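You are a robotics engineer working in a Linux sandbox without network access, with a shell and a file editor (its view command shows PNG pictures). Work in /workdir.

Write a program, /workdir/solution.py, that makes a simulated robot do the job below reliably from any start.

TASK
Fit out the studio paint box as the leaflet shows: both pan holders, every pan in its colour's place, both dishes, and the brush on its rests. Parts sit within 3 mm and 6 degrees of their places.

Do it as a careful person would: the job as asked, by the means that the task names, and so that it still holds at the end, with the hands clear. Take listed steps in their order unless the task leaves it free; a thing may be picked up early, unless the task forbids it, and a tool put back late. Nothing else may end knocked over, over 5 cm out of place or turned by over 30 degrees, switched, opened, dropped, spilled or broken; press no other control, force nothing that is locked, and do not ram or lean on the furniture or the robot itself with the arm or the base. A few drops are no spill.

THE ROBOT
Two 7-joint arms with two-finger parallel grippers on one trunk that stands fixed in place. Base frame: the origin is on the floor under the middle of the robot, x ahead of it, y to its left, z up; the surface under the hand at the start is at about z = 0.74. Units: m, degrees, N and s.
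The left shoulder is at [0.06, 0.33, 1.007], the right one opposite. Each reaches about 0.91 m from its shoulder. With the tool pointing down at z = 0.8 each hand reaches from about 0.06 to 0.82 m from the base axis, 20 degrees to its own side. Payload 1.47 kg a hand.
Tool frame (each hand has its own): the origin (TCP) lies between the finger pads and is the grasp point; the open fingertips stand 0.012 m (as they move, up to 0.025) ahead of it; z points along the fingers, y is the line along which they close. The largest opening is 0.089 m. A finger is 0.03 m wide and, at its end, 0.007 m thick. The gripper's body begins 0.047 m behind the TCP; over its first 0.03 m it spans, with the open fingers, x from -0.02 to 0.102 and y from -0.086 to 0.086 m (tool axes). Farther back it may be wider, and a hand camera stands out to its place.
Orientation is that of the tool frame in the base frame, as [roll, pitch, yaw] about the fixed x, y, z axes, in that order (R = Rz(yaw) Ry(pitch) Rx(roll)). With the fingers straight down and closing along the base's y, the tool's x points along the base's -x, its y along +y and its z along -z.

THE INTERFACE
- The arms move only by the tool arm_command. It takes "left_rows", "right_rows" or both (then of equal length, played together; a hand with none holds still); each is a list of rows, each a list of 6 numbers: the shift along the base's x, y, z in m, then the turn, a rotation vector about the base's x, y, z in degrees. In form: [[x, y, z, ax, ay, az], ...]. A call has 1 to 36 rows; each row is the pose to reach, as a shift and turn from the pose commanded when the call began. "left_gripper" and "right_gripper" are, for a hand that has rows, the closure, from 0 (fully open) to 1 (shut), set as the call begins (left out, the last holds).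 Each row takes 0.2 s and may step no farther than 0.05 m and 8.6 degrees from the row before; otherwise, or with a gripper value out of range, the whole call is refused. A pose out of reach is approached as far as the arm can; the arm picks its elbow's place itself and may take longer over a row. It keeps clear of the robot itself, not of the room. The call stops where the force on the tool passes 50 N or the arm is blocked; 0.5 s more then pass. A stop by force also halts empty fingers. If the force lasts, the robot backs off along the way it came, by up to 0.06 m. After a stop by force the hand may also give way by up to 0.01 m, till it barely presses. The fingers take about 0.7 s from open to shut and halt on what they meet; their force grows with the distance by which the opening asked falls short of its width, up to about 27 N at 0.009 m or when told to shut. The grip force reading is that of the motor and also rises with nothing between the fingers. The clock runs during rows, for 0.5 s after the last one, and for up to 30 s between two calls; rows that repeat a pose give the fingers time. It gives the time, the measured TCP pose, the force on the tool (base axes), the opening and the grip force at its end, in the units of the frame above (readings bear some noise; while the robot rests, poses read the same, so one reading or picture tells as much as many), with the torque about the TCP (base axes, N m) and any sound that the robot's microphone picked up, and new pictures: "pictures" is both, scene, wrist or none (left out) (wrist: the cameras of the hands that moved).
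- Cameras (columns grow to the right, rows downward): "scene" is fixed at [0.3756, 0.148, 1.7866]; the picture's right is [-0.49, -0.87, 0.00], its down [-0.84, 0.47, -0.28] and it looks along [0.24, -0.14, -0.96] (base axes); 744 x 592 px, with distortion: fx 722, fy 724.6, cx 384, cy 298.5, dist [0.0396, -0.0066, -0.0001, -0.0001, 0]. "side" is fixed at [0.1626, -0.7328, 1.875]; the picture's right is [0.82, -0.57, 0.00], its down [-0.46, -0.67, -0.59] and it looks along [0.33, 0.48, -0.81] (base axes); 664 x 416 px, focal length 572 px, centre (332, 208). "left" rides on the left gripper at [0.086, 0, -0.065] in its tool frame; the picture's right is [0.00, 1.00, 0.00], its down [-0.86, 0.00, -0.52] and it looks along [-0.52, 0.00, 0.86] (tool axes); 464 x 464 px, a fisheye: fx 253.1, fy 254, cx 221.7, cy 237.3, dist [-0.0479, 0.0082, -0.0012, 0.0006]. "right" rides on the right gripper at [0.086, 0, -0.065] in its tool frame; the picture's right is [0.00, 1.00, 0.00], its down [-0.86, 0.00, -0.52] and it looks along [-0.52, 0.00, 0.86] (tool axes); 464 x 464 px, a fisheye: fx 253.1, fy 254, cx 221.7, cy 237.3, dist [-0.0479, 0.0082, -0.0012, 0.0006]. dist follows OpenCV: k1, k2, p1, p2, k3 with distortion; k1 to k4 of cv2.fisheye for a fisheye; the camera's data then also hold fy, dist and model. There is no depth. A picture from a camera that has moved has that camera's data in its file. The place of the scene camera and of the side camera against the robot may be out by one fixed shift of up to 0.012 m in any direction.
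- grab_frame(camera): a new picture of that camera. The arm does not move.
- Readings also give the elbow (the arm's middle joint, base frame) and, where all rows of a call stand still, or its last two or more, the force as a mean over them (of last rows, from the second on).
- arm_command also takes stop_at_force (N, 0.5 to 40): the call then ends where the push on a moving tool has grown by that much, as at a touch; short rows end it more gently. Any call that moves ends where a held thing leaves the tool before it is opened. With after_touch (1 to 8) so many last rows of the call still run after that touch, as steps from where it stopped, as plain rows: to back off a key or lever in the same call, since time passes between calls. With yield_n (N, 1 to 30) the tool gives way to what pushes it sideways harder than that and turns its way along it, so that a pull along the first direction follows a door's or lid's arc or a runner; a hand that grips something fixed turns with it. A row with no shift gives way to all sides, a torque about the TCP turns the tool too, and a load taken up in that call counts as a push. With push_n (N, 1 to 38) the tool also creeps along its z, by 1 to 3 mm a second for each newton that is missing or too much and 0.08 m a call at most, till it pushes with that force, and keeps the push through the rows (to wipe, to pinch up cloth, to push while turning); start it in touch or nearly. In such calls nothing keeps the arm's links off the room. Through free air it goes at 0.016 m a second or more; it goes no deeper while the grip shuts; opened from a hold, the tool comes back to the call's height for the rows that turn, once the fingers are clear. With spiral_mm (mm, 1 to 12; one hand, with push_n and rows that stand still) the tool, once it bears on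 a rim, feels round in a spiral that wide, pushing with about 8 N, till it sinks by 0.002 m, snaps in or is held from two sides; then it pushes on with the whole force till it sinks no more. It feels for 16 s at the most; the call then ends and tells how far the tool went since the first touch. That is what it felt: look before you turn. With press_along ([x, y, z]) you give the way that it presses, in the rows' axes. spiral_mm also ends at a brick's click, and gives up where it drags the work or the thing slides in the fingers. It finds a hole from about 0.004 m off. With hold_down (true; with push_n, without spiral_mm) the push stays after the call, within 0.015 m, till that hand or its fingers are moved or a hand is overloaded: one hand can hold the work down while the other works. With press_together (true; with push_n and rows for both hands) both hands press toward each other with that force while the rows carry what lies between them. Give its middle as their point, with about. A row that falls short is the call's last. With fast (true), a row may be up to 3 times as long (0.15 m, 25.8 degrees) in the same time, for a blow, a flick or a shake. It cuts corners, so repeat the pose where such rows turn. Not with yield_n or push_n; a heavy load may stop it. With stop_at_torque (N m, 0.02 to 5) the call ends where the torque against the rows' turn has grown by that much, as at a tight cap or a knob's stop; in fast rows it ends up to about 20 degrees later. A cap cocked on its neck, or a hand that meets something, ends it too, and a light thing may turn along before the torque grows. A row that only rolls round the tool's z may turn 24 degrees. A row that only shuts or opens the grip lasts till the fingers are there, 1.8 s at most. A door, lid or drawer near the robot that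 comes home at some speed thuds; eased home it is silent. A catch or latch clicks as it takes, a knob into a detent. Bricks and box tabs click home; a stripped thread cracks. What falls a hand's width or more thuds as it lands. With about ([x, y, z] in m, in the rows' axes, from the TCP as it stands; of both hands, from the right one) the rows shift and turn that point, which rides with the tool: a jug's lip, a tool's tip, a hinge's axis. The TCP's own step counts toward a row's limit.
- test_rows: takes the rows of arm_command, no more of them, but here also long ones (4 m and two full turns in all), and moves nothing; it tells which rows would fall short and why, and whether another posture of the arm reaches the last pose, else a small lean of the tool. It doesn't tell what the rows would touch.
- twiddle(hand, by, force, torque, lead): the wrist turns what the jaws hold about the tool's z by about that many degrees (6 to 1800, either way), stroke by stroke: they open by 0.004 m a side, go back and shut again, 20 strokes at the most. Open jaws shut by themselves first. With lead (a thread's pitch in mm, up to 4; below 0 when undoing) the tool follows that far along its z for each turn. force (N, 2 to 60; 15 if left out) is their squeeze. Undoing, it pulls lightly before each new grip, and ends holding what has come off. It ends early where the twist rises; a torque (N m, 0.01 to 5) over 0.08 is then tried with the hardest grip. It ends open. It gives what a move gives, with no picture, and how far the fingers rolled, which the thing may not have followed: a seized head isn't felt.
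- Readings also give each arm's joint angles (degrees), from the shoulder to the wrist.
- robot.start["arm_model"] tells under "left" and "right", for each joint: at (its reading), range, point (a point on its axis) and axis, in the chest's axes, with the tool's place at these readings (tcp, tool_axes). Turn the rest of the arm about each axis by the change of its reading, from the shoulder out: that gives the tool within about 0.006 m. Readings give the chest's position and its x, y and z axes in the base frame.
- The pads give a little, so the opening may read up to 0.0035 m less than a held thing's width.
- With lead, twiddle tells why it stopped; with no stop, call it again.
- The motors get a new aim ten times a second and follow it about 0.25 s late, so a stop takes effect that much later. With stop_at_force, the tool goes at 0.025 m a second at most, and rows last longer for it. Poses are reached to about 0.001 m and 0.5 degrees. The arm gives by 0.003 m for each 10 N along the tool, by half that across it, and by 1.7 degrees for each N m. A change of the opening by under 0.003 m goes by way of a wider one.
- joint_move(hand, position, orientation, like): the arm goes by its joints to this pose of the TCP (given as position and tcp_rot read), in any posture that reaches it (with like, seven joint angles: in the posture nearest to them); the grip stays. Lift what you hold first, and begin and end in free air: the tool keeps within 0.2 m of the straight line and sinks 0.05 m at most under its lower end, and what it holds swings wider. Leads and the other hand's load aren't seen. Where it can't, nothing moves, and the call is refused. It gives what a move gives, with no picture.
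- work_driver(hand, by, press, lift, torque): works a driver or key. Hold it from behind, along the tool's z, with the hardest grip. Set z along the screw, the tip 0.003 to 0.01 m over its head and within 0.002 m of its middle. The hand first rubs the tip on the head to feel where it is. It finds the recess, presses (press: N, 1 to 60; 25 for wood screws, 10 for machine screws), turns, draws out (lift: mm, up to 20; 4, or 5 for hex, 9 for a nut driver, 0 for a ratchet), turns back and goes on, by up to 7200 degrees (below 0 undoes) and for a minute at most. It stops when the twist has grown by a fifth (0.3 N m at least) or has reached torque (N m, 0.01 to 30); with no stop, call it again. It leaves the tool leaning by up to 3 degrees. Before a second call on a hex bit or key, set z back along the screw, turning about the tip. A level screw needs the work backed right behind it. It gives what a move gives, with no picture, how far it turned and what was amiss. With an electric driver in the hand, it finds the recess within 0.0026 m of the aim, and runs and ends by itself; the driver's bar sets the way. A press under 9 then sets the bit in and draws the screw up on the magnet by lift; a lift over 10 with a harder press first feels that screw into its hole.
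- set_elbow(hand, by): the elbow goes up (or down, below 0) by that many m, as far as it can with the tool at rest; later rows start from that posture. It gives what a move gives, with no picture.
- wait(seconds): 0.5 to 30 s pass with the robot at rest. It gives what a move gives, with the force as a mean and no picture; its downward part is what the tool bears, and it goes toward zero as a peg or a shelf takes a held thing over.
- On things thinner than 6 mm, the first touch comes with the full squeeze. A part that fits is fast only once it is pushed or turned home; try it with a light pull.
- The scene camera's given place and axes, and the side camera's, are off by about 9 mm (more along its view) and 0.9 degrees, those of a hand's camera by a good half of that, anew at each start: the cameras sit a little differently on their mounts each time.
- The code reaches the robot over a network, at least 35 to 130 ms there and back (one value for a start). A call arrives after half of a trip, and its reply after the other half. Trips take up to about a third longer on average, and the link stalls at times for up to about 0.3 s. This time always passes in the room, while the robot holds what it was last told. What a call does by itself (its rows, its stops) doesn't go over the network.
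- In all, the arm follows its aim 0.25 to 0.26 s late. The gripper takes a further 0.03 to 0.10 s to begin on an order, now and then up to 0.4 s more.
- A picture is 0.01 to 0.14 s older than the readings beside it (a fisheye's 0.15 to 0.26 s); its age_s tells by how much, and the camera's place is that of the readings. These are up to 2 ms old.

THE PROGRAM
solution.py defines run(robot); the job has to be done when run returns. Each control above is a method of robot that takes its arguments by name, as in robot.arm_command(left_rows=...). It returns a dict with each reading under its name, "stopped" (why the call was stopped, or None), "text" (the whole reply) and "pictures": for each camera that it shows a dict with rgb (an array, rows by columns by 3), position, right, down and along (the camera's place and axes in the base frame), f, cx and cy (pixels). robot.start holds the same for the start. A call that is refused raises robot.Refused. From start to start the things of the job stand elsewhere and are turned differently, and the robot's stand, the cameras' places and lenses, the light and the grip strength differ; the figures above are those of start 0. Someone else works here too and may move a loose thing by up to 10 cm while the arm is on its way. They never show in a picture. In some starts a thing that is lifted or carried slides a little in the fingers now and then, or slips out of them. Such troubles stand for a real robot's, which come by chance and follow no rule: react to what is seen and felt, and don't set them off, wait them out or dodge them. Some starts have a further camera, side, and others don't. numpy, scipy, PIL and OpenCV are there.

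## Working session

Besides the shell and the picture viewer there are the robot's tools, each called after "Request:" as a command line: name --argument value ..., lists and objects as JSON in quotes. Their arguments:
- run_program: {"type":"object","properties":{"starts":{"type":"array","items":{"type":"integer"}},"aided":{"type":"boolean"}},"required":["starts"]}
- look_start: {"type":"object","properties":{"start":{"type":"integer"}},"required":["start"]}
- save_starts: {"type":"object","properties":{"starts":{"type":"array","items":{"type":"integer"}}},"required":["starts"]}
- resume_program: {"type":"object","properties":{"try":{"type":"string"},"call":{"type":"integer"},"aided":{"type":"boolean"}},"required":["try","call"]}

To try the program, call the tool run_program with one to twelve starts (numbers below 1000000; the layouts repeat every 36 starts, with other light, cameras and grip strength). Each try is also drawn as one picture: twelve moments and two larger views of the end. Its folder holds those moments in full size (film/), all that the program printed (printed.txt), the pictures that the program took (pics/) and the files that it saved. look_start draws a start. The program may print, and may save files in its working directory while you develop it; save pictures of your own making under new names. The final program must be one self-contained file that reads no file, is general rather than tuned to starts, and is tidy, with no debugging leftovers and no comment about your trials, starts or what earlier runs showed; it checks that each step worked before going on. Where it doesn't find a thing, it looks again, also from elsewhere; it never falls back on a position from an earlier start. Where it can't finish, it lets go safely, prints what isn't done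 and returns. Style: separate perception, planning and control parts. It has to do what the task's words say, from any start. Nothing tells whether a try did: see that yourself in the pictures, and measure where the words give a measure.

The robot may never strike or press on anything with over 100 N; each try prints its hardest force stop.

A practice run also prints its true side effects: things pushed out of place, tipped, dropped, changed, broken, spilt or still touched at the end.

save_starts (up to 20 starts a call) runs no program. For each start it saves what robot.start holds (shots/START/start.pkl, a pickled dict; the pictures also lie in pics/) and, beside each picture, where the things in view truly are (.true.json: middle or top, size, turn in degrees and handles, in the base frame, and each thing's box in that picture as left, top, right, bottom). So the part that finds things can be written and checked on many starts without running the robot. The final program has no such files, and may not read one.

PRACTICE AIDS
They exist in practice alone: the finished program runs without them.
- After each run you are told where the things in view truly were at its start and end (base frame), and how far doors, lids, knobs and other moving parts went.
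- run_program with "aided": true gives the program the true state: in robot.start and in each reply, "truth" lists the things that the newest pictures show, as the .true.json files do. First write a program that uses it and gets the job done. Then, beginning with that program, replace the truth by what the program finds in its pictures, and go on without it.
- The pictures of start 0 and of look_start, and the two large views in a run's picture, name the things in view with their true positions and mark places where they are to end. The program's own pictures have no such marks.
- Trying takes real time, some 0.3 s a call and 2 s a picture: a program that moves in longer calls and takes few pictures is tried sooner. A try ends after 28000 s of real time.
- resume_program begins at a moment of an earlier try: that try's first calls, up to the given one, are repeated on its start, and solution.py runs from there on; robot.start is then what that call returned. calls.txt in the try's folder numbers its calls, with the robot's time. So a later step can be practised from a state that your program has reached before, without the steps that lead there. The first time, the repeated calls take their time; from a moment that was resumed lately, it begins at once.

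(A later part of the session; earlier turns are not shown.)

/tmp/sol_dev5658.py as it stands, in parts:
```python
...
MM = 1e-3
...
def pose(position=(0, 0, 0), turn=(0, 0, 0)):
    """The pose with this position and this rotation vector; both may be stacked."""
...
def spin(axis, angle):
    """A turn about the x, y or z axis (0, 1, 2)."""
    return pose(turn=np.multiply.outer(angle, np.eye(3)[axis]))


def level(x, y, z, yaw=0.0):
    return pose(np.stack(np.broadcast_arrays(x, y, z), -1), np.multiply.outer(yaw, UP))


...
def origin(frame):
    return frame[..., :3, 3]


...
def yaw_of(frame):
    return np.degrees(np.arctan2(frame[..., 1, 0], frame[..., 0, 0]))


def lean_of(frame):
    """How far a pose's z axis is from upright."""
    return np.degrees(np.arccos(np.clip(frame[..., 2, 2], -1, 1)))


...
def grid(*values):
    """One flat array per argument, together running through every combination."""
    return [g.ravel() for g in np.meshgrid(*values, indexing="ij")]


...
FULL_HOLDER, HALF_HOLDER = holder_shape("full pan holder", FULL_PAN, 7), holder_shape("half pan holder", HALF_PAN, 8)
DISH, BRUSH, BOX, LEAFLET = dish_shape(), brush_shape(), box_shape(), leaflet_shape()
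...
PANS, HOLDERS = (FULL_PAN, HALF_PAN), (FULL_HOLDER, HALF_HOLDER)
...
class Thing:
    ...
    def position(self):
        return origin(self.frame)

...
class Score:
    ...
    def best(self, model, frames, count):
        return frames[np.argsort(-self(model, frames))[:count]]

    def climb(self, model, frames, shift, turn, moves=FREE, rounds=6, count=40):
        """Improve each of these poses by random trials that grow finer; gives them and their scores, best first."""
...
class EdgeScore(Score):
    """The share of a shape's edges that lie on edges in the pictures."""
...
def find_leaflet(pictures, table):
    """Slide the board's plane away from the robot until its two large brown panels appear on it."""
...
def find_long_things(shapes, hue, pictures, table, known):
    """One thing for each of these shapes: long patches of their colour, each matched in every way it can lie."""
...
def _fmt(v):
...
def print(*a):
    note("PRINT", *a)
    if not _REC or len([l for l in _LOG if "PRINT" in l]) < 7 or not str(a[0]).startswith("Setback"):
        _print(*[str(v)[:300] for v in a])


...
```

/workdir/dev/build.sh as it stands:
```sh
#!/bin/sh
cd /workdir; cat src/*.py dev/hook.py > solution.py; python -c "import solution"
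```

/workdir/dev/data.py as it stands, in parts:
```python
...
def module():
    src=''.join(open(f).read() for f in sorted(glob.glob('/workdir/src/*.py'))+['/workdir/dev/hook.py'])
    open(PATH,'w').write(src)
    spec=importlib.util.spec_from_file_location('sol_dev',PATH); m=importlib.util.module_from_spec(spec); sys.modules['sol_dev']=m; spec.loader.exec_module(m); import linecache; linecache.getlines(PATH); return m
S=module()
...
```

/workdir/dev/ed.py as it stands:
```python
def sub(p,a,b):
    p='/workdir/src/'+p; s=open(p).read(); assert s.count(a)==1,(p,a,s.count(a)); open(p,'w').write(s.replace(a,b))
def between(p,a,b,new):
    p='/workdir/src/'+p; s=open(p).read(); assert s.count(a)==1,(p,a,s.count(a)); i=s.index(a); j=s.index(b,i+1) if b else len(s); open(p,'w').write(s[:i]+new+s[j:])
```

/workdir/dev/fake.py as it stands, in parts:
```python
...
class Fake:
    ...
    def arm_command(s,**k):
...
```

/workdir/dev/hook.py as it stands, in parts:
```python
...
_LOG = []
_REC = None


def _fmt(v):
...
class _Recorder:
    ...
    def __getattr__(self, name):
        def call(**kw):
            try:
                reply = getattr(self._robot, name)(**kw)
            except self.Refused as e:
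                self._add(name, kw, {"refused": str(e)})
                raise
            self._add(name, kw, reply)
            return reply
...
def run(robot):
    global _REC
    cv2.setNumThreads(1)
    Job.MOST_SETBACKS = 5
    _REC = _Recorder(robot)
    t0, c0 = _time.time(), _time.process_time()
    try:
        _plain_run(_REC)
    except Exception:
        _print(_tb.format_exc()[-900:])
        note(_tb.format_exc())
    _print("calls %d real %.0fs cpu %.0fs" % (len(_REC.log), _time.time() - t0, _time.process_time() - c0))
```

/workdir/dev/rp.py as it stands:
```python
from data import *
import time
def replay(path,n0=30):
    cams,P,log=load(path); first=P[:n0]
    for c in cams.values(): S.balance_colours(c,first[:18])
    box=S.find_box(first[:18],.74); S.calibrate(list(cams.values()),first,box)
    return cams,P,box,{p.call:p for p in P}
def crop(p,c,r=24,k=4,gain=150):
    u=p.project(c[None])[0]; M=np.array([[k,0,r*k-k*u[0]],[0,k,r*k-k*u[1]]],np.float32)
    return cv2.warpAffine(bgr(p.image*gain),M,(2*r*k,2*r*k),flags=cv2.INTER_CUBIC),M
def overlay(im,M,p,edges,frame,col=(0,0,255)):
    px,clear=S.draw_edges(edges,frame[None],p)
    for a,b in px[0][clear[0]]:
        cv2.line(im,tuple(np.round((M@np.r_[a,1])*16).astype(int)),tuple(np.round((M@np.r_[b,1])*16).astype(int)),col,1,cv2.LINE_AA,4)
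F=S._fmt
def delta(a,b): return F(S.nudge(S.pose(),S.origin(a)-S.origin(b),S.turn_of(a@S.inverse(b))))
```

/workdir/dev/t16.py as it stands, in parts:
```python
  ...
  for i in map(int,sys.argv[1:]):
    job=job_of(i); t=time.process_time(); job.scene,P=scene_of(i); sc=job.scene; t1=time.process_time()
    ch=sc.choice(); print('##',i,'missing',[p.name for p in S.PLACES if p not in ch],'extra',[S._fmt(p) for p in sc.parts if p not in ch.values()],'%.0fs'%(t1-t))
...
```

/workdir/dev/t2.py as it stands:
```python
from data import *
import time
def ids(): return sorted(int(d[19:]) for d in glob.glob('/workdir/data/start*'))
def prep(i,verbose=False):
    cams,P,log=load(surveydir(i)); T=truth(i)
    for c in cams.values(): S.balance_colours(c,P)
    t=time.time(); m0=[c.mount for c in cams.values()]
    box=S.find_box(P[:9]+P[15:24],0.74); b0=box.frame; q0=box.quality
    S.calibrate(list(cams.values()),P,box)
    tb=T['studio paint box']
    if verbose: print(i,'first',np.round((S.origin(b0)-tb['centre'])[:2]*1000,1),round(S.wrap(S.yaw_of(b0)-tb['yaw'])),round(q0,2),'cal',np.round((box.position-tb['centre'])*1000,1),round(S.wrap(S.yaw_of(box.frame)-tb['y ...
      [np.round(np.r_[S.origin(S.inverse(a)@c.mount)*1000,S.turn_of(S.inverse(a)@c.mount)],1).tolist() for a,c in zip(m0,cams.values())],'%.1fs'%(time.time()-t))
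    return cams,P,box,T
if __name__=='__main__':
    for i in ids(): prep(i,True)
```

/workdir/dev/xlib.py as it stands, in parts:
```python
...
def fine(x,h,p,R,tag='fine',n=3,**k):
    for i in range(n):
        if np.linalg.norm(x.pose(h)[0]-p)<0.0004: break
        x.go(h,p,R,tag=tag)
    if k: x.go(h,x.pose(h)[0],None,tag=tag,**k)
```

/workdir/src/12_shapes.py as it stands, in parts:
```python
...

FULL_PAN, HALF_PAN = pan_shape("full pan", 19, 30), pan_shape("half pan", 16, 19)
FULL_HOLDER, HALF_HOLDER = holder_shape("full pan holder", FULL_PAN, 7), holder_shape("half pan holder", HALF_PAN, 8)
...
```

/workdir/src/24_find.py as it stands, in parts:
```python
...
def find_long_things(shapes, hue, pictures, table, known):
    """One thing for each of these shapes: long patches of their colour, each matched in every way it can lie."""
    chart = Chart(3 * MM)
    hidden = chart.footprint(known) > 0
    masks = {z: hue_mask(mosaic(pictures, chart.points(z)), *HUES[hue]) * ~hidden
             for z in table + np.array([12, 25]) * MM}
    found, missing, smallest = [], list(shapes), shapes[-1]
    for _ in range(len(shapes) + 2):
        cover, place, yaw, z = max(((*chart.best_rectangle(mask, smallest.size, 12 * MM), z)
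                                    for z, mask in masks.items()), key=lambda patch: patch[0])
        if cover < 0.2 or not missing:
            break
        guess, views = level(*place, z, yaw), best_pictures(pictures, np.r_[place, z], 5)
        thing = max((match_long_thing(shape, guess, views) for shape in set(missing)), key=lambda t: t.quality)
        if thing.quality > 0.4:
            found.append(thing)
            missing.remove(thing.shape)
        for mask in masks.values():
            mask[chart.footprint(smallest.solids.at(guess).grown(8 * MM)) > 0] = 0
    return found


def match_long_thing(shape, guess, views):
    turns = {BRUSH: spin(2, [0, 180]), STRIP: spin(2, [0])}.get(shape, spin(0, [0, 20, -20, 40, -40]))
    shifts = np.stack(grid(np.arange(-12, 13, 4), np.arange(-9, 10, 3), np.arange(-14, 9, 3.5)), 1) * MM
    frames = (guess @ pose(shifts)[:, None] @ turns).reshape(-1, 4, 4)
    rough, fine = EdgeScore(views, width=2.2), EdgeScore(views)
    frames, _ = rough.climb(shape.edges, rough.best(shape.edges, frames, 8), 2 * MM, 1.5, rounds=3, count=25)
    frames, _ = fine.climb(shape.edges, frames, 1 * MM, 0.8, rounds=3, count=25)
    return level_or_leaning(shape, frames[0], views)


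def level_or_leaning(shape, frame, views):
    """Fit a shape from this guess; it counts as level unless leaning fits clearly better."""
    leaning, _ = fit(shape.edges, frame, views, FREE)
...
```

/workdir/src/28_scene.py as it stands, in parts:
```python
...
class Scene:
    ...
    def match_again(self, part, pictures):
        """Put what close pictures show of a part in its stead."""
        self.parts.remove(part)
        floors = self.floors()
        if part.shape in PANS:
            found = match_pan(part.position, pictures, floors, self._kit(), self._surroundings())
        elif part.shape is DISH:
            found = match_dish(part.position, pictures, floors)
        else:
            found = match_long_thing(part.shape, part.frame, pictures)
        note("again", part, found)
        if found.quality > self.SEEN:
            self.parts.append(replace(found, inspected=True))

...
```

```bash
cd /workdir/dev && sed -i 's/job.scene,P=scene_of(i)/job.worker.scene,P=scene_of(i)/' t16.py && (python t16.py 0 3 4 6 7 8 9 11 > /tmp/a.txt 2>&1 & python t16.py 14 16 19 21 22 26 29 > /tmp/b.txt 2>&1; wait); cat /tmp/a.txt /tmp/b.txt | sed 's/half pan/hp/g; s/full pan/fp/g' | cut -c1-175
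```

```text
## 0 missing [] extra [] 18s
   hp holder left <hp holder 790.0,212.4,762.2 y90 l0 q0.69> -> aside[400.0 0.0 744.0|-0.0 -0.0 -92.6] w27/42 lean8 cost2.28 tip[ 0.  -0.  -2.5] 0.2s
   fp 1 left <fp 866.0,235.9,743.8 y120 l0 q0.84> -> aside[400.0 0.0 747.3|11.4 -12.0 86.8] w30/47 lean42 cost4.57 tip[-9.  0. -0.] 2.3s
   hp 2 right <hp 768.9,-91.5,743.8 y90 l0 q0.71> -> aside[400.0 0.0 747.3|12.0 11.4 86.8] w16/30 lean12 cost0.42 tip[0. 0. 0.] 0.9s
   hp 5 left <hp 557.5,-216.9,748.3 y-63 l90 q0.75> -> aside[400.0 0.0 749.1|23.1 -24.2 -90.3] w16/30 lean36 cost5.04 tip[-0.   0.   1.5] 9.1s
   hp 8 right <hp 573.4,-441.1,748.3 y-14 l90 q0.76> -> aside[400.0 0.0 750.9|23.9 22.8 85.2] w16/30 lean24 cost2.93 tip[-6.   0.   1.5] 3.1s
## 3 missing [] extra [] 22s
   fp 2 left <fp 610.0,131.9,748.7 y-89 l90 q0.96> -> aside[400.0 0.0 751.3|23.5 -23.5 87.8] w30/44 lean30 cost2.87 tip[9.  0.  1.5] 3.5s
   hp 3 right <hp 745.0,-24.9,744.2 y116 l0 q0.91> -> aside[400.0 0.0 747.7|11.8 11.8 89.5] w16/30 lean12 cost0.43 tip[0. 0. 0.] 0.5s
   hp 4 right <hp 835.0,-308.7,744.2 y63 l0 q0.63> -> aside[400.0 0.0 747.7|11.8 11.8 89.5] w16/30 lean18 cost0.76 tip[ 3.  -0.   1.5] 0.6s
## 4 missing [] extra [] 18s
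   hp holder left <hp holder 790.1,212.3,762.3 y90 l0 q0.72> -> aside[400.0 90.0 744.1|0.0 0.0 1.8] w27/42 lean8 cost2.29 tip[ 0.  -0.  -2.5] 0.2s
   fp 3 left <fp 922.8,227.8,743.9 y50 l0 q0.80> -> aside[430.0 90.0 752.0|30.0 0.5 1.8] w19/39 lean48 cost8.16 tip[-6.  0.  6.] 1.6s
   fp 6 right <fp 776.7,-41.4,743.9 y132 l0 q0.78> -> aside[400.0 90.0 748.8|0.4 -23.3 -176.7] w19/33 lean18 cost0.79 tip[-3. -0.  0.] 0.7s
   hp 2 right <hp 743.3,-184.6,746.9 y90 l90 q0.86> -> aside[430.0 90.0 748.5|-0.5 30.0 1.8] w19/36 lean32 cost5.17 tip[ 6. -0.  3.] 5.1s
   hp 5 right <hp 790.8,-235.1,752.9 y34 l0 q0.68> -> aside[400.0 90.0 745.1|0.0 0.0 1.8] w19/33 lean12 cost0.48 tip[-3. -0.  0.] 0.9s
## 6 missing [] extra ['<hp 701.7,310.6,753.1 y146 l0 q0.63>'] 20s
   fp 1 left <fp 831.3,334.9,744.1 y72 l0 q0.75> -> aside[370.0 0.0 749.0|11.8 11.7 88.7] w19/33 lean18 cost0.62 tip[-6. -0.  0.] 0.5s
   fp 5 left <fp 770.5,256.7,744.1 y93 l0 q0.62> -> aside[370.0 0.0 745.3|0.0 0.0 89.3] w19/33 lean6 cost0.20 tip[-6.  -0.   1.5] 0.8s
## 7 missing [] extra [] 20s
   hp holder left <hp holder 789.9,312.5,762.0 y90 l0 q0.74> -> aside[310.0 0.0 743.9|0.0 0.0 3.3] w27/42 lean8 cost2.14 tip[ 0.  -0.  -2.5] 0.2s
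   fp 5 left <fp 728.7,437.9,749.6 y43 l25 q0.69> -> aside[400.0 0.0 744.9|0.0 0.0 3.3] w30/44 lean20 cost0.52 tip[ 6. -0.  0.] 0.2s
   hp 2 right <hp 796.5,-311.8,752.7 y90 l0 q0.59> -> aside[400.0 0.0 744.9|-0.0 -0.0 -176.7] w16/30 lean6 cost0.30 tip[ 9. -0.  0.] 0.6s
   hp 8 left <hp 781.6,62.9,743.7 y80 l0 q0.99> -> aside[400.0 0.0 747.2|15.0 0.4 3.3] w16/30 lean18 cost0.59 tip[-3. -0.  0.] 0.5s
   dish 1 right <dish 688.0,-309.3,758.9 y-2 l0 q0.70> -> dish 1 w54/68 lean20 cost1.04 tip[-0. -0. -1.] 0.1s
## 8 missing [] extra [] 25s
   fp 5 left <fp 690.4,486.0,751.4 y159 l29 q0.64> -> aside[370.0 0.0 749.2|12.3 10.7 81.6] w19/33 lean18 cost0.61 tip[-6.  -0.  -1.5] 0.1s
   fp 7 left <fp 616.6,494.3,748.8 y102 l90 q0.73> -> aside[400.0 30.0 749.6|25.6 22.3 -95.4] w30/44 lean36 cost2.50 tip[ 3.   0.  -1.5] 1.8s
   hp 1 right <hp 794.5,-170.5,744.3 y15 l0 q0.73> -> aside[400.0 0.0 747.4|-10.7 12.3 81.6] w19/33 lean12 cost0.41 tip[-0. -0.  0.] 0.3s
   hp 6 right <hp 483.6,-284.9,744.3 y12 l0 q0.68> -> aside[400.0 0.0 745.5|0.0 0.0 82.1] w16/30 lean0 cost0.10 tip[-0. -0.  0.] 1.2s
   dish 2 left <dish 713.7,-33.8,756.2 y-5 l17 q0.74> -> aside[370.0 -30.0 751.5|-0.0 -0.0 -142.9] w54/68 lean13 cost0.43 tip[ 0. -0. -1.] 0.3s
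## 9 missing [] extra [] 21s
   hp holder left <hp holder 743.0,212.3,762.2 y89 l0 q0.77> -> hp holder w27/41 lean0 cost1.05 tip[ 8. -0.  0.] 0.1s
   fp 2 left <fp 768.0,230.1,750.3 y90 l29 q0.63> -> aside[340.0 30.0 748.7|14.9 -1.7 -13.2] w19/33 lean9 cost0.91 tip[-6. -0. -3.] 0.3s
   fp 3 left <fp 836.9,224.9,743.7 y122 l0 q0.88> -> aside[340.0 30.0 747.2|-1.7 -14.9 -13.2] w30/44 lean36 cost2.07 tip[ 6.  -0.   1.5] 0.7s
   fp 4 left <fp 521.1,128.0,751.6 y90 l35 q0.53> -> aside[340.0 30.0 748.7|-14.9 1.7 -13.2] w19/33 lean6 cost0.62 tip[ 6.  -0.  -1.5] 0.3s
   hp 5 right <hp 725.2,-440.9,748.2 y-13 l90 q0.79> -> aside[310.0 0.0 749.0|29.9 -3.5 -13.0] w16/30 lean30 cost2.47 tip[ 0.  -0.  -1.5] 2.5s
   hp 7 right <hp 765.1,-389.1,743.7 y8 l0 q0.51> -> aside[340.0 30.0 744.9|0.0 0.0 -13.3] w19/33 lean6 cost0.40 tip[-12.  -0.  -3.] 0.6s
## 11 missing [] extra [] 21s
   fp holder left <fp holder 728.0,212.5,762.6 y90 l0 q0.73> -> aside[340.0 0.0 744.4|0.0 0.0 88.9] w38/52 lean0 cost0.11 tip[ 0.  0. -1.] 0.3s
   hp holder left <hp holder 790.1,212.4,762.8 y90 l0 q0.72> -> aside[340.0 0.0 744.4|-0.0 -0.0 -91.1] w27/42 lean8 cost2.29 tip[ 0.  -0.  -2.5] 0.2s
   fp 2 left <fp 873.4,236.7,744.2 y40 l0 q0.76> -> aside[430.0 0.0 752.2|23.7 23.2 86.7] w19/33 lean42 cost3.71 tip[-6. -0.  3.] 0.9s
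   fp 6 left <fp 733.5,82.6,749.1 y140 l23 q0.64> -> aside[400.0 0.0 745.4|0.0 0.0 88.9] w19/33 lean23 cost0.54 tip[ 0.  -0.   1.5] 0.2s
   fp 7 left <fp 648.3,93.4,752.0 y15 l37 q0.70> -> aside[430.0 0.0 749.1|11.9 11.6 88.4] w19/33 lean11 cost1.01 tip[-6.  -0.   1.5] 0.5s
   hp 5 right <hp 794.2,-163.5,744.2 y92 l0 q0.69> -> aside[400.0 0.0 747.7|11.9 11.6 88.4] w16/30 lean18 cost0.59 tip[-3. -0.  0.] 0.4s
   hp 8 left <hp 773.5,-19.2,744.2 y70 l0 q0.99> -> aside[430.0 0.0 747.7|11.9 11.6 88.4] w16/30 lean24 cost0.93 tip[-6. -0.  0.] 0.7s
## 14 missing [] extra [] 21s
   hp holder left <hp holder 790.0,211.9,762.2 y90 l0 q0.70> -> aside[370.0 -30.0 744.3|0.0 0.0 10.8] w27/42 lean8 cost2.30 tip[ 0.  -0.  -2.5] 0.2s
   fp 4 left <fp 860.1,215.5,744.1 y80 l0 q0.62> -> aside[430.0 0.0 749.0|15.0 1.4 10.7] w19/33 lean24 cost1.41 tip[-3.  -0.   1.5] 0.4s
   hp 1 right <hp 535.1,-454.3,744.1 y58 l0 q0.77> -> aside[400.0 0.0 745.3|-0.0 -0.0 -169.2] w19/38 lean0 cost2.90 tip[ 9.   0.  -1.5] 4.2s
   hp 8 right <hp 813.9,-318.5,747.1 y-1 l90 q0.83> -> aside[400.0 0.0 749.3|-137.2 -13.0 -105.3] w19/33 lean18 cost0.79 tip[-9.  0. -3.] 2.6s
      then left <hp 400.0,0.0,744.1 y11 l0 q0.83> -> aside[400.0 0.0 745.3|0.0 0.0 10.8] w19/33 lean0 cost0.10 tip[-0. -0.  0.]
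## 16 missing [] extra [] 17s
   fp holder left <fp holder 727.9,162.3,762.5 y90 l0 q0.74> -> aside[400.0 0.0 744.3|0.0 0.0 90.0] w38/52 lean0 cost0.11 tip[ 0.  0. -1.] 0.3s
   hp holder left <hp holder 790.5,165.4,757.1 y90 l0 q0.51> -> aside[400.0 0.0 744.3|0.0 0.0 -90.0] w27/42 lean12 cost2.84 tip[ 0.  -0.  -2.5] 0.2s
   fp 1 left <fp 676.3,292.6,748.6 y94 l90 q0.89> -> aside[400.0 0.0 749.4|23.5 23.5 -87.7] w30/44 lean24 cost2.58 tip[-3.   0.   1.5] 2.3s
   fp 4 left <fp 518.5,259.1,744.1 y3 l0 q0.65> -> aside[400.0 0.0 745.3|0.0 0.0 90.0] w19/33 lean0 cost0.09 tip[ 0.  -0.   1.5] 1.5s
   fp 5 left <fp 597.2,29.4,748.6 y-105 l90 q0.89> -> aside[430.0 0.0 751.2|23.5 -23.5 87.8] w30/47 lean32 cost5.24 tip[12.  0.  3.] 10.7s
   fp 6 left <fp 780.3,-1.0,744.1 y152 l0 q0.86> -> aside[430.0 0.0 747.6|11.8 -11.8 89.5] w30/44 lean24 cost0.91 tip[-6.  0.  0.] 0.7s
   fp 7 left <fp 664.0,324.1,744.1 y118 l0 q0.79> -> aside[400.0 0.0 745.3|0.0 0.0 90.0] w19/33 lean0 cost0.09 tip[ 0.  -0.   1.5] 1.3s
   hp 6 right <hp 781.7,-121.1,744.1 y136 l0 q0.68> -> aside[400.0 0.0 747.6|11.8 11.8 89.5] w16/30 lean12 cost0.47 tip[3. 0. 0.] 0.7s
   dish 1 right <dish 869.5,-383.1,750.5 y-10 l0 q0.63> -> dish 1 w54/68 lean30 cost1.97 tip[ 0. -0.  2.] 0.3s
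## 19 missing [] extra [] 21s
   fp 1 left <fp 801.2,431.5,743.7 y66 l0 q0.75> -> fp 1 w30/44 lean18 cost1.44 tip[-6.   0.   1.5] 0.5s
   hp 2 right <hp 745.2,-69.0,752.7 y50 l0 q0.60> -> hp 2 w19/33 lean6 cost1.01 tip[ 6.  -0.   1.5] 0.3s
   hp 3 right <hp 772.3,-232.6,743.7 y-15 l0 q0.84> -> aside[370.0 0.0 744.9|0.0 0.0 89.3] w19/33 lean6 cost0.33 tip[-9.  -0.  -1.5] 0.4s
   hp 7 right <hp 713.4,-291.8,748.2 y-16 l90 q0.84> -> aside[370.0 0.0 749.0|23.4 -23.7 -88.4] w16/30 lean30 cost2.42 tip[ 0.  -0.  -1.5] 1.4s
## 21 missing [] extra [] 23s
   fp 2 left <fp 859.6,245.6,743.9 y87 l0 q0.65> -> aside[400.0 0.0 748.8|11.8 -11.8 -89.5] w19/39 lean36 cost6.59 tip[3.  0.  4.5] 2.1s
   fp 5 left <fp 811.8,270.1,743.9 y147 l0 q0.67> -> aside[400.0 0.0 747.4|11.8 -11.8 89.4] w30/44 lean24 cost1.35 tip[-3.   0.   1.5] 0.8s
   fp 6 left <fp 704.7,138.5,750.6 y165 l27 q0.57> -> aside[400.0 0.0 747.4|11.8 -11.8 89.4] w30/44 lean18 cost0.57 tip[-0.  0.  0.] 0.2s
   fp 7 left <fp 640.8,391.8,748.4 y92 l90 q0.82> -> aside[400.0 0.0 749.2|23.5 23.5 -87.8] w30/44 lean30 cost2.56 tip[ 0.   0.  -1.5] 2.4s
   hp 1 right <hp 587.4,-405.1,743.9 y97 l0 q0.82> -> hp 1 w19/33 lean12 cost1.88 tip[12.  0.  0.] 1.4s
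   hp 8 right <hp 844.3,-259.6,743.9 y12 l0 q0.96> -> aside[400.0 0.0 747.0|-11.8 11.8 89.4] w19/36 lean30 cost4.04 tip[-6.  -0.   1.5] 1.0s
   dish 2 right <dish 710.7,-386.4,756.4 y11 l19 q0.68> -> aside[400.0 0.0 751.1|0.0 0.0 14.9] w54/68 lean9 cost0.29 tip[-0. -0. -1.] 0.3s
## 22 missing ['hp 7'] extra [] 22s
   fp 1 right <fp 698.8,131.8,748.5 y-87 l90 q0.79> -> aside[310.0 30.0 747.5|-0.6 -15.0 -4.3] w30/44 lean48 cost3.87 tip[-3.  -0.   1.5] 4.7s
   fp 7 left <fp 824.1,318.2,744.0 y8 l0 q0.80> -> fp 7 w30/44 lean18 cost1.19 tip[-6.   0.   1.5] 0.1s
   hp 2 right <hp 764.8,-234.8,749.0 y84 l40 q0.60> -> aside[310.0 30.0 749.3|24.2 22.4 83.5] w16/30 lean3 cost1.45 tip[ 0.  -0.   1.5] 0.5s
## 26 missing [] extra [] 21s
   fp 1 left <fp 866.8,221.6,743.9 y47 l0 q0.78> -> aside[400.0 0.0 748.8|12.1 -11.2 -84.7] w19/33 lean36 cost2.27 tip[9. 0. 0.] 0.5s
   fp 4 left <fp 525.5,330.5,752.3 y45 l40 q0.59> -> aside[400.0 0.0 747.4|11.2 12.1 -84.7] w30/44 lean28 cost1.12 tip[ 6.  -0.   1.5] 0.2s
   fp 5 left <fp 667.9,337.2,750.4 y143 l28 q0.62> -> aside[400.0 0.0 745.1|0.0 0.0 94.7] w19/33 lean24 cost0.59 tip[-3.  -0.   1.5] 0.2s
   hp 5 right <hp 845.3,-302.5,743.9 y55 l0 q0.70> -> aside[400.0 0.0 747.0|11.2 12.1 -84.7] w19/33 lean36 cost2.58 tip[9. 0. 0.] 0.7s
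   hp 6 right <hp 568.8,-462.8,743.9 y154 l0 q0.70> -> aside[400.0 0.0 745.1|0.0 0.0 -85.3] w16/34 lean0 cost2.62 tip[12.  -0.  -1.5] 2.8s
   dish 2 right <dish 876.0,-381.5,750.3 y-7 l0 q0.64> -> dish 2 w54/68 lean30 cost1.98 tip[ 0. -0.  2.] 0.3s
## 29 missing [] extra [] 21s
   fp 3 right <fp 742.4,82.3,748.7 y-97 l90 q0.78> -> aside[400.0 0.0 749.5|23.5 -23.5 87.8] w30/47 lean38 cost4.68 tip[-9.   0.   1.5] 3.5s
   hp 1 right <hp 511.6,-334.3,744.2 y100 l0 q0.79> -> aside[400.0 0.0 745.4|0.0 0.0 90.1] w16/30 lean0 cost0.21 tip[ 9. -0.  0.] 1.3s
   hp 3 right <hp 598.6,-455.8,744.2 y101 l0 q0.73> -> hp 3 w19/33 lean12 cost1.06 tip[12.  0.  0.] 0.5s
   hp 7 right <hp 850.9,-358.8,744.2 y55 l0 q0.55> -> aside[400.0 0.0 747.7|11.8 11.8 89.5] w16/30 lean24 cost1.38 tip[-3.  -0.   1.5] 0.5s
   hp 8 right <hp 500.5,-443.7,744.2 y-4 l0 q0.72> -> aside[400.0 0.0 745.4|0.0 0.0 90.1] w16/30 lean6 cost0.31 tip[ 3.  -0.   1.5] 1.5s
```

```bash
cd /workdir && cat > /tmp/e4.py <<'E'
import sys; sys.path.insert(0,'/workdir/dev')
from ed import *
between('24_find.py','    frames = (guess @ pose(shifts)','    frames, _ = fine.climb','''    rough, fine = EdgeScore(views, width=2.2), EdgeScore(views)
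    frames = np.concatenate([rough.best(shape.edges, guess @ pose(shifts) @ turn, 2 + 6 * (lean_of(turn) < 1))
                             for turn in turns])
    frames, _ = rough.climb(shape.edges, frames, 2 * MM, 1.5, rounds=3, count=25)
''')
sub('24_find.py','fine.climb(shape.edges, frames, 1 * MM, 0.8','fine.climb(shape.edges, frames[:8], 1 * MM, 0.8')
E
python /tmp/e4.py; python - <<'E'
p='/workdir/dev/hook.py'; s=open(p).read()
s=s.replace("Job.MOST_SETBACKS = 5","Job.MOST_SETBACKS = 8")
s=s.replace('''        def call(**kw):
            try:''','''        def call(**kw):
            if len(self.log) > _MOST_CALLS:
                raise RuntimeError("call budget used up")
            try:''').replace("_REC = None\n","_REC = None\n_MOST_CALLS = 620\n",1)
open(p,'w').write(s)
E
sh dev/build.sh; cd dev; python t16.py 16 | head -3 | cut -c1-150
```

```text
## 16 missing ['half pan holder'] extra [] 20s
   full pan holder NONE <full pan holder 791.3,158.0,739.7 y90 l31 q0.52> 0.1s
   full pan 1 left <full pan 676.3,292.6,748.6 y93 l90 q0.89> -> aside[400.0 0.0 749.4|23.5 23.5 -87.7] w30/44 lean24 cost2.58 tip[-3.   0.   1.5] 2.4
```

```bash
cd /workdir/dev && cat > t25.py <<'E'
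from t2 import *
from rp import crop,overlay,F
orig=S.match_long_thing
def spy(shape,guess,views):
    t=orig(shape,guess,views); print('  guess',F(guess),'->',F(t)); spy.views=views; spy.all.append((guess,views)); return t
spy.all=[]
S.match_long_thing=spy
i=int(sys.argv[1])
cams,P,box,T=prep(i); L=S.find_leaflet(P,box.position[2]-.018)
print({k:(v['centre'],v['yaw']) for k,v in T.items() if 'holder' in k})
S.find_long_things(list(S.HOLDERS),'holder',P,box.position[2]-.018,L.solids)
c=np.array(T['half pan holder']['centre']); f=S.level(c[0],c[1],.7626,90)
for g,views in spy.all[::2]:
    print([round(S.EdgeScore(views,w)(S.HALF_HOLDER.edges,f[None])[0],2) for w in (2.2,1.35)])
out=[]
for p in views:
    im,M=crop(p,S.origin(f),r=130,k=1,gain=170); out.append(im)
cv2.imwrite('/workdir/v/a.png',np.hstack(out))
E
python t25.py 16
```

```text
{'full pan holder': ([0.728, 0.162, 0.77], -90.0), 'half pan holder': ([0.79, 0.162, 0.77], -90.0)}
  guess [792.0 160.0 751.1|0.0 0.0 92.0] -> <full pan holder 791.3,158.0,739.7 y90 l31 q0.52>
  guess [792.0 160.0 751.1|0.0 0.0 92.0] -> <half pan holder 790.5,165.4,757.2 y90 l0 q0.51>
  guess [735.0 163.0 764.1|0.0 0.0 88.0] -> <half pan holder 733.6,162.6,761.9 y90 l0 q0.35>
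  guess [708.0 160.0 751.1|0.0 0.0 80.0] -> <half pan holder 726.0,161.8,754.1 y86 l7 q0.26>
[np.float64(0.64), np.float64(0.69)]
[np.float64(0.69), np.float64(0.73)]
```

```bash
cd /workdir && cat > /tmp/e5.py <<'E'
import sys; sys.path.insert(0,'/workdir/dev')
from ed import *
between('24_find.py','def match_long_thing','    frames, _ = rough.climb','''def match_long_thing(shape, guess, views):
    """A holder, strip or brush as it lies, at any height over a level guess on the table."""
    if shape is BRUSH:
        turns = spin(2, np.tile([0, 180], 3)) @ spin(1, np.repeat([0, 9, -9], 2))
    else:
        turns = pose(turn=[(0, 0, 0)] + [(0, 5, 0), (0, -5, 0), (20, 0, 0), (-20, 0, 0), (40, 0, 0), (-40, 0, 0)]
                     * (shape in HOLDERS))
    shifts = pose(np.stack(grid(np.arange(-12, 13, 4), np.arange(-9, 10, 3), np.arange(5, 34, 3.5)), 1) * MM)
    rough, fine = EdgeScore(views, width=2.2), EdgeScore(views)
    frames = np.concatenate([rough.best(shape.edges, guess @ shifts @ turn, 6 if lean_of(turn) < 1 else 2)
                             for turn in turns])
''')
sub('24_find.py','guess, views = level(*place, z, yaw), best','guess, views = level(*place, table, yaw), best')
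sub('28_scene.py','found = match_long_thing(part.shape, part.frame, pictures)','found = match_long_thing(part.shape, level(*part.position[:2], self.table, yaw_of(part.frame)), pictures)')
E
python /tmp/e5.py; cd dev; cat > t26.py <<'E'
from t2 import *
import time
for i in map(int,sys.argv[1:]):
    cams,P,box,T=prep(i); L=S.find_leaflet(P,box.position[2]-.018); t=time.process_time()
    H=S.find_long_things(list(S.HOLDERS),'holder',P,box.position[2]-.018,L.solids)+S.find_long_things([S.BRUSH],'brush',P,box.position[2]-.018,L.solids)
    print(i,[S._fmt(h).replace('pan holder','') for h in H],'%.0fs'%(time.process_time()-t))
E
(python t26.py 0 3 4 6 7 8 9 11 > /tmp/a.txt 2>&1 & python t26.py 14 16 19 21 22 26 29 > /tmp/b.txt 2>&1; wait); cat /tmp/a.txt /tmp/b.txt
```

```text
0 ['<half  790.0,212.4,762.2 y90 l0 q0.69>', '<full  728.1,212.3,762.5 y90 l0 q0.73>', '<brush 781.9,-312.4,759.9 y-90 l0 q0.84>'] 5s
3 ['<half  739.9,262.4,762.6 y90 l0 q0.76>', '<full  677.8,262.4,762.7 y90 l0 q0.73>', '<brush 742.5,-281.7,759.8 y-91 l0 q0.87>'] 5s
4 ['<half  790.1,212.3,762.4 y90 l0 q0.72>', '<full  728.1,212.4,762.4 y90 l0 q0.71>', '<brush 782.1,-311.6,758.7 y-90 l0 q0.87>'] 5s
6 ['<half  739.9,262.4,762.6 y90 l0 q0.74>', '<full  677.9,262.3,762.6 y90 l0 q0.70>', '<brush 718.3,-270.9,760.3 y-91 l0 q0.83>'] 5s
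7 ['<half  789.9,312.5,762.0 y90 l0 q0.74>', '<full  727.9,312.3,761.9 y90 l0 q0.73>', '<brush 781.9,-212.4,759.6 y-90 l0 q0.86>'] 5s
8 ['<half  739.9,362.0,762.7 y90 l0 q0.72>', '<full  677.9,362.1,762.7 y90 l0 q0.71>', '<brush 731.6,-161.7,760.9 y-90 l0 q0.86>'] 5s
9 ['<half  743.0,212.3,762.2 y89 l0 q0.77>', '<full  678.0,212.3,762.0 y90 l0 q0.72>', '<brush 731.8,-312.1,759.3 y-90 l0 q0.86>'] 5s
11 ['<half  790.1,212.4,762.7 y90 l0 q0.72>', '<full  728.0,212.5,762.6 y90 l0 q0.73>', '<brush 781.9,-312.2,760.7 y-90 l0 q0.86>'] 5s
14 ['<half  790.0,211.9,762.2 y90 l0 q0.70>', '<full  728.1,212.0,762.5 y90 l0 q0.72>', '<brush 781.9,-312.4,760.3 y-90 l0 q0.86>'] 5s
16 ['<half  789.9,162.4,762.9 y90 l0 q0.70>', '<full  727.9,162.3,762.5 y90 l0 q0.74>', '<brush 785.4,-372.3,760.3 y-91 l0 q0.86>'] 5s
19 ['<half  739.7,362.4,762.1 y90 l0 q0.69>', '<full  677.6,362.6,762.2 y90 l0 q0.66>', '<brush 731.6,-162.1,759.6 y-90 l0 q0.86>'] 5s
21 ['<half  739.9,262.3,762.7 y90 l0 q0.68>', '<full  678.0,262.2,762.7 y90 l0 q0.66>', '<brush 731.6,-262.5,760.0 y-90 l0 q0.87>'] 5s
22 ['<half  740.1,262.4,762.5 y90 l0 q0.73>', '<full  678.0,262.4,762.4 y90 l0 q0.70>', '<brush 731.9,-262.0,760.1 y-90 l0 q0.87>'] 5s
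26 ['<half  739.9,212.4,762.1 y90 l0 q0.75>', '<full  677.7,212.6,762.3 y90 l0 q0.71>', '<brush 732.0,-312.2,759.8 y-90 l0 q0.86>'] 5s
29 ['<half  739.6,212.2,763.0 y90 l0 q0.71>', '<full  677.3,212.4,762.9 y90 l0 q0.70>', '<brush 731.9,-312.2,760.3 y-90 l0 q0.86>'] 5s
```

```bash
cd /workdir && cat > solution.py <<'E'
def run(robot):
    r=robot.arm_command(left_rows=[[0.001,0,0,0,0,0.3]]*4,push_n=2.0,press_along=[0,0,-1.0])
    print(robot.start['left_position'],r['left_position'],r['stopped'],r['text'][-400:])
    r=robot.arm_command(left_rows=[[0,0,0,0,0,0]]*2)
    print(r['left_position'])
E
```

```text
(no output)
```

Request:
run_program --starts '[0]'

```text
start 0: the program ran to its end; ended at 2 s after 2 calls; force stops 0; side effects: none; picture: runs/014_start0/film.png
truly, at the start (base frame, m): studio paint box middle [0.571, -0.046, 0.755], turned -93.0 degrees; full pan holder middle [0.728, 0.212, 0.77], turned -90.0 degrees; yellow full pan middle [0.866, 0.236, 0.745], turned -59.0 degrees; orange full pan middle [0.498, 0.241, 0.745], turned -38.0 degrees; red full pan middle [0.698, -0.073, 0.745], turned -17.0 degrees; pink full pan middle [0.678, 0.176, 0.754], turned 105.0 degrees; purple full pan middle [0.741, 0.387, 0.745], turned -47.0 degrees; blue full pan middle [0.497, 0.382, 0.745], turned -136.0 degrees; green full pan middle [0.532, 0.305, 0.745], turned -59.0 degrees; half pan holder middle [0.79, 0.212, 0.77], turned -90.0 degrees; cream half pan middle [0.737, -0.411, 0.754], turned 92.0 degrees; gold half pan middle [0.768, -0.091, 0.745], turned -87.0 degrees; brown half pan middle [0.739, 0.033, 0.745], turned 18.0 degrees; green half pan middle [0.727, -0.206, 0.754], turned -19.0 degrees; teal half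 pan middle [0.558, -0.216, 0.749], turned 118.0 degrees; blue half pan middle [0.696, -0.457, 0.745], turned -144.0 degrees
truly, at the end (base frame, m): studio paint box middle [0.571, -0.046, 0.755], turned -93.0 degrees; full pan holder middle [0.728, 0.212, 0.77], turned -90.0 degrees; yellow full pan middle [0.866, 0.236, 0.745], turned -59.0 degrees; orange full pan middle [0.498, 0.241, 0.745], turned -38.0 degrees; red full pan middle [0.698, -0.073, 0.745], turned -17.0 degrees; pink full pan middle [0.678, 0.176, 0.754], turned 105.0 degrees; purple full pan middle [0.741, 0.387, 0.745], turned -47.0 degrees; blue full pan middle [0.497, 0.382, 0.745], turned -136.0 degrees; green full pan middle [0.532, 0.305, 0.745], turned -59.0 degrees; half pan holder middle [0.79, 0.212, 0.77], turned -90.0 degrees; cream half pan middle [0.737, -0.411, 0.754], turned 92.0 degrees; gold half pan middle [0.768, -0.091, 0.745], turned -87.0 degrees; brown half pan middle [0.739, 0.033, 0.745], turned 18.0 degrees; green half pan middle [0.727, -0.206, 0.754], turned -19.0 degrees; teal half pan middle [0.558, -0.216, 0.749], turned 118.0 degrees; blue half pan middle [0.696, -0.457, 0.745], turned -144.0 degrees
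[0.3751, 0.1128, 1.0753] [0.3761, 0.1125, 1.0718] None .5, -0.1]
right_mean force: [0.1, -0.02, 0.06]
right_moment: [0.03, 0.0, 0.05]
right_gripper_width: 0.0888
right_finger_force: 0.0
right_joint angles: [80.4, -30.8, -48.3, 124.0, -23.0, 78.6, -138.8]
right_elbow: [0.0779, -0.4553, 1.2764]
left joints allow a turn about the tool's z of: [40.0, -330.0]
chest position: [-0.0, 0.0, 1.007]
chest axes: [[1.0, 0.0, 0.0], [0.0, 1.0, 0.0], [0.0, 0.0, 1.0]]
[0.3761, 0.1125, 1.072]
```

```bash
cd /workdir && sh dev/build.sh
```

```text
(no output)
```

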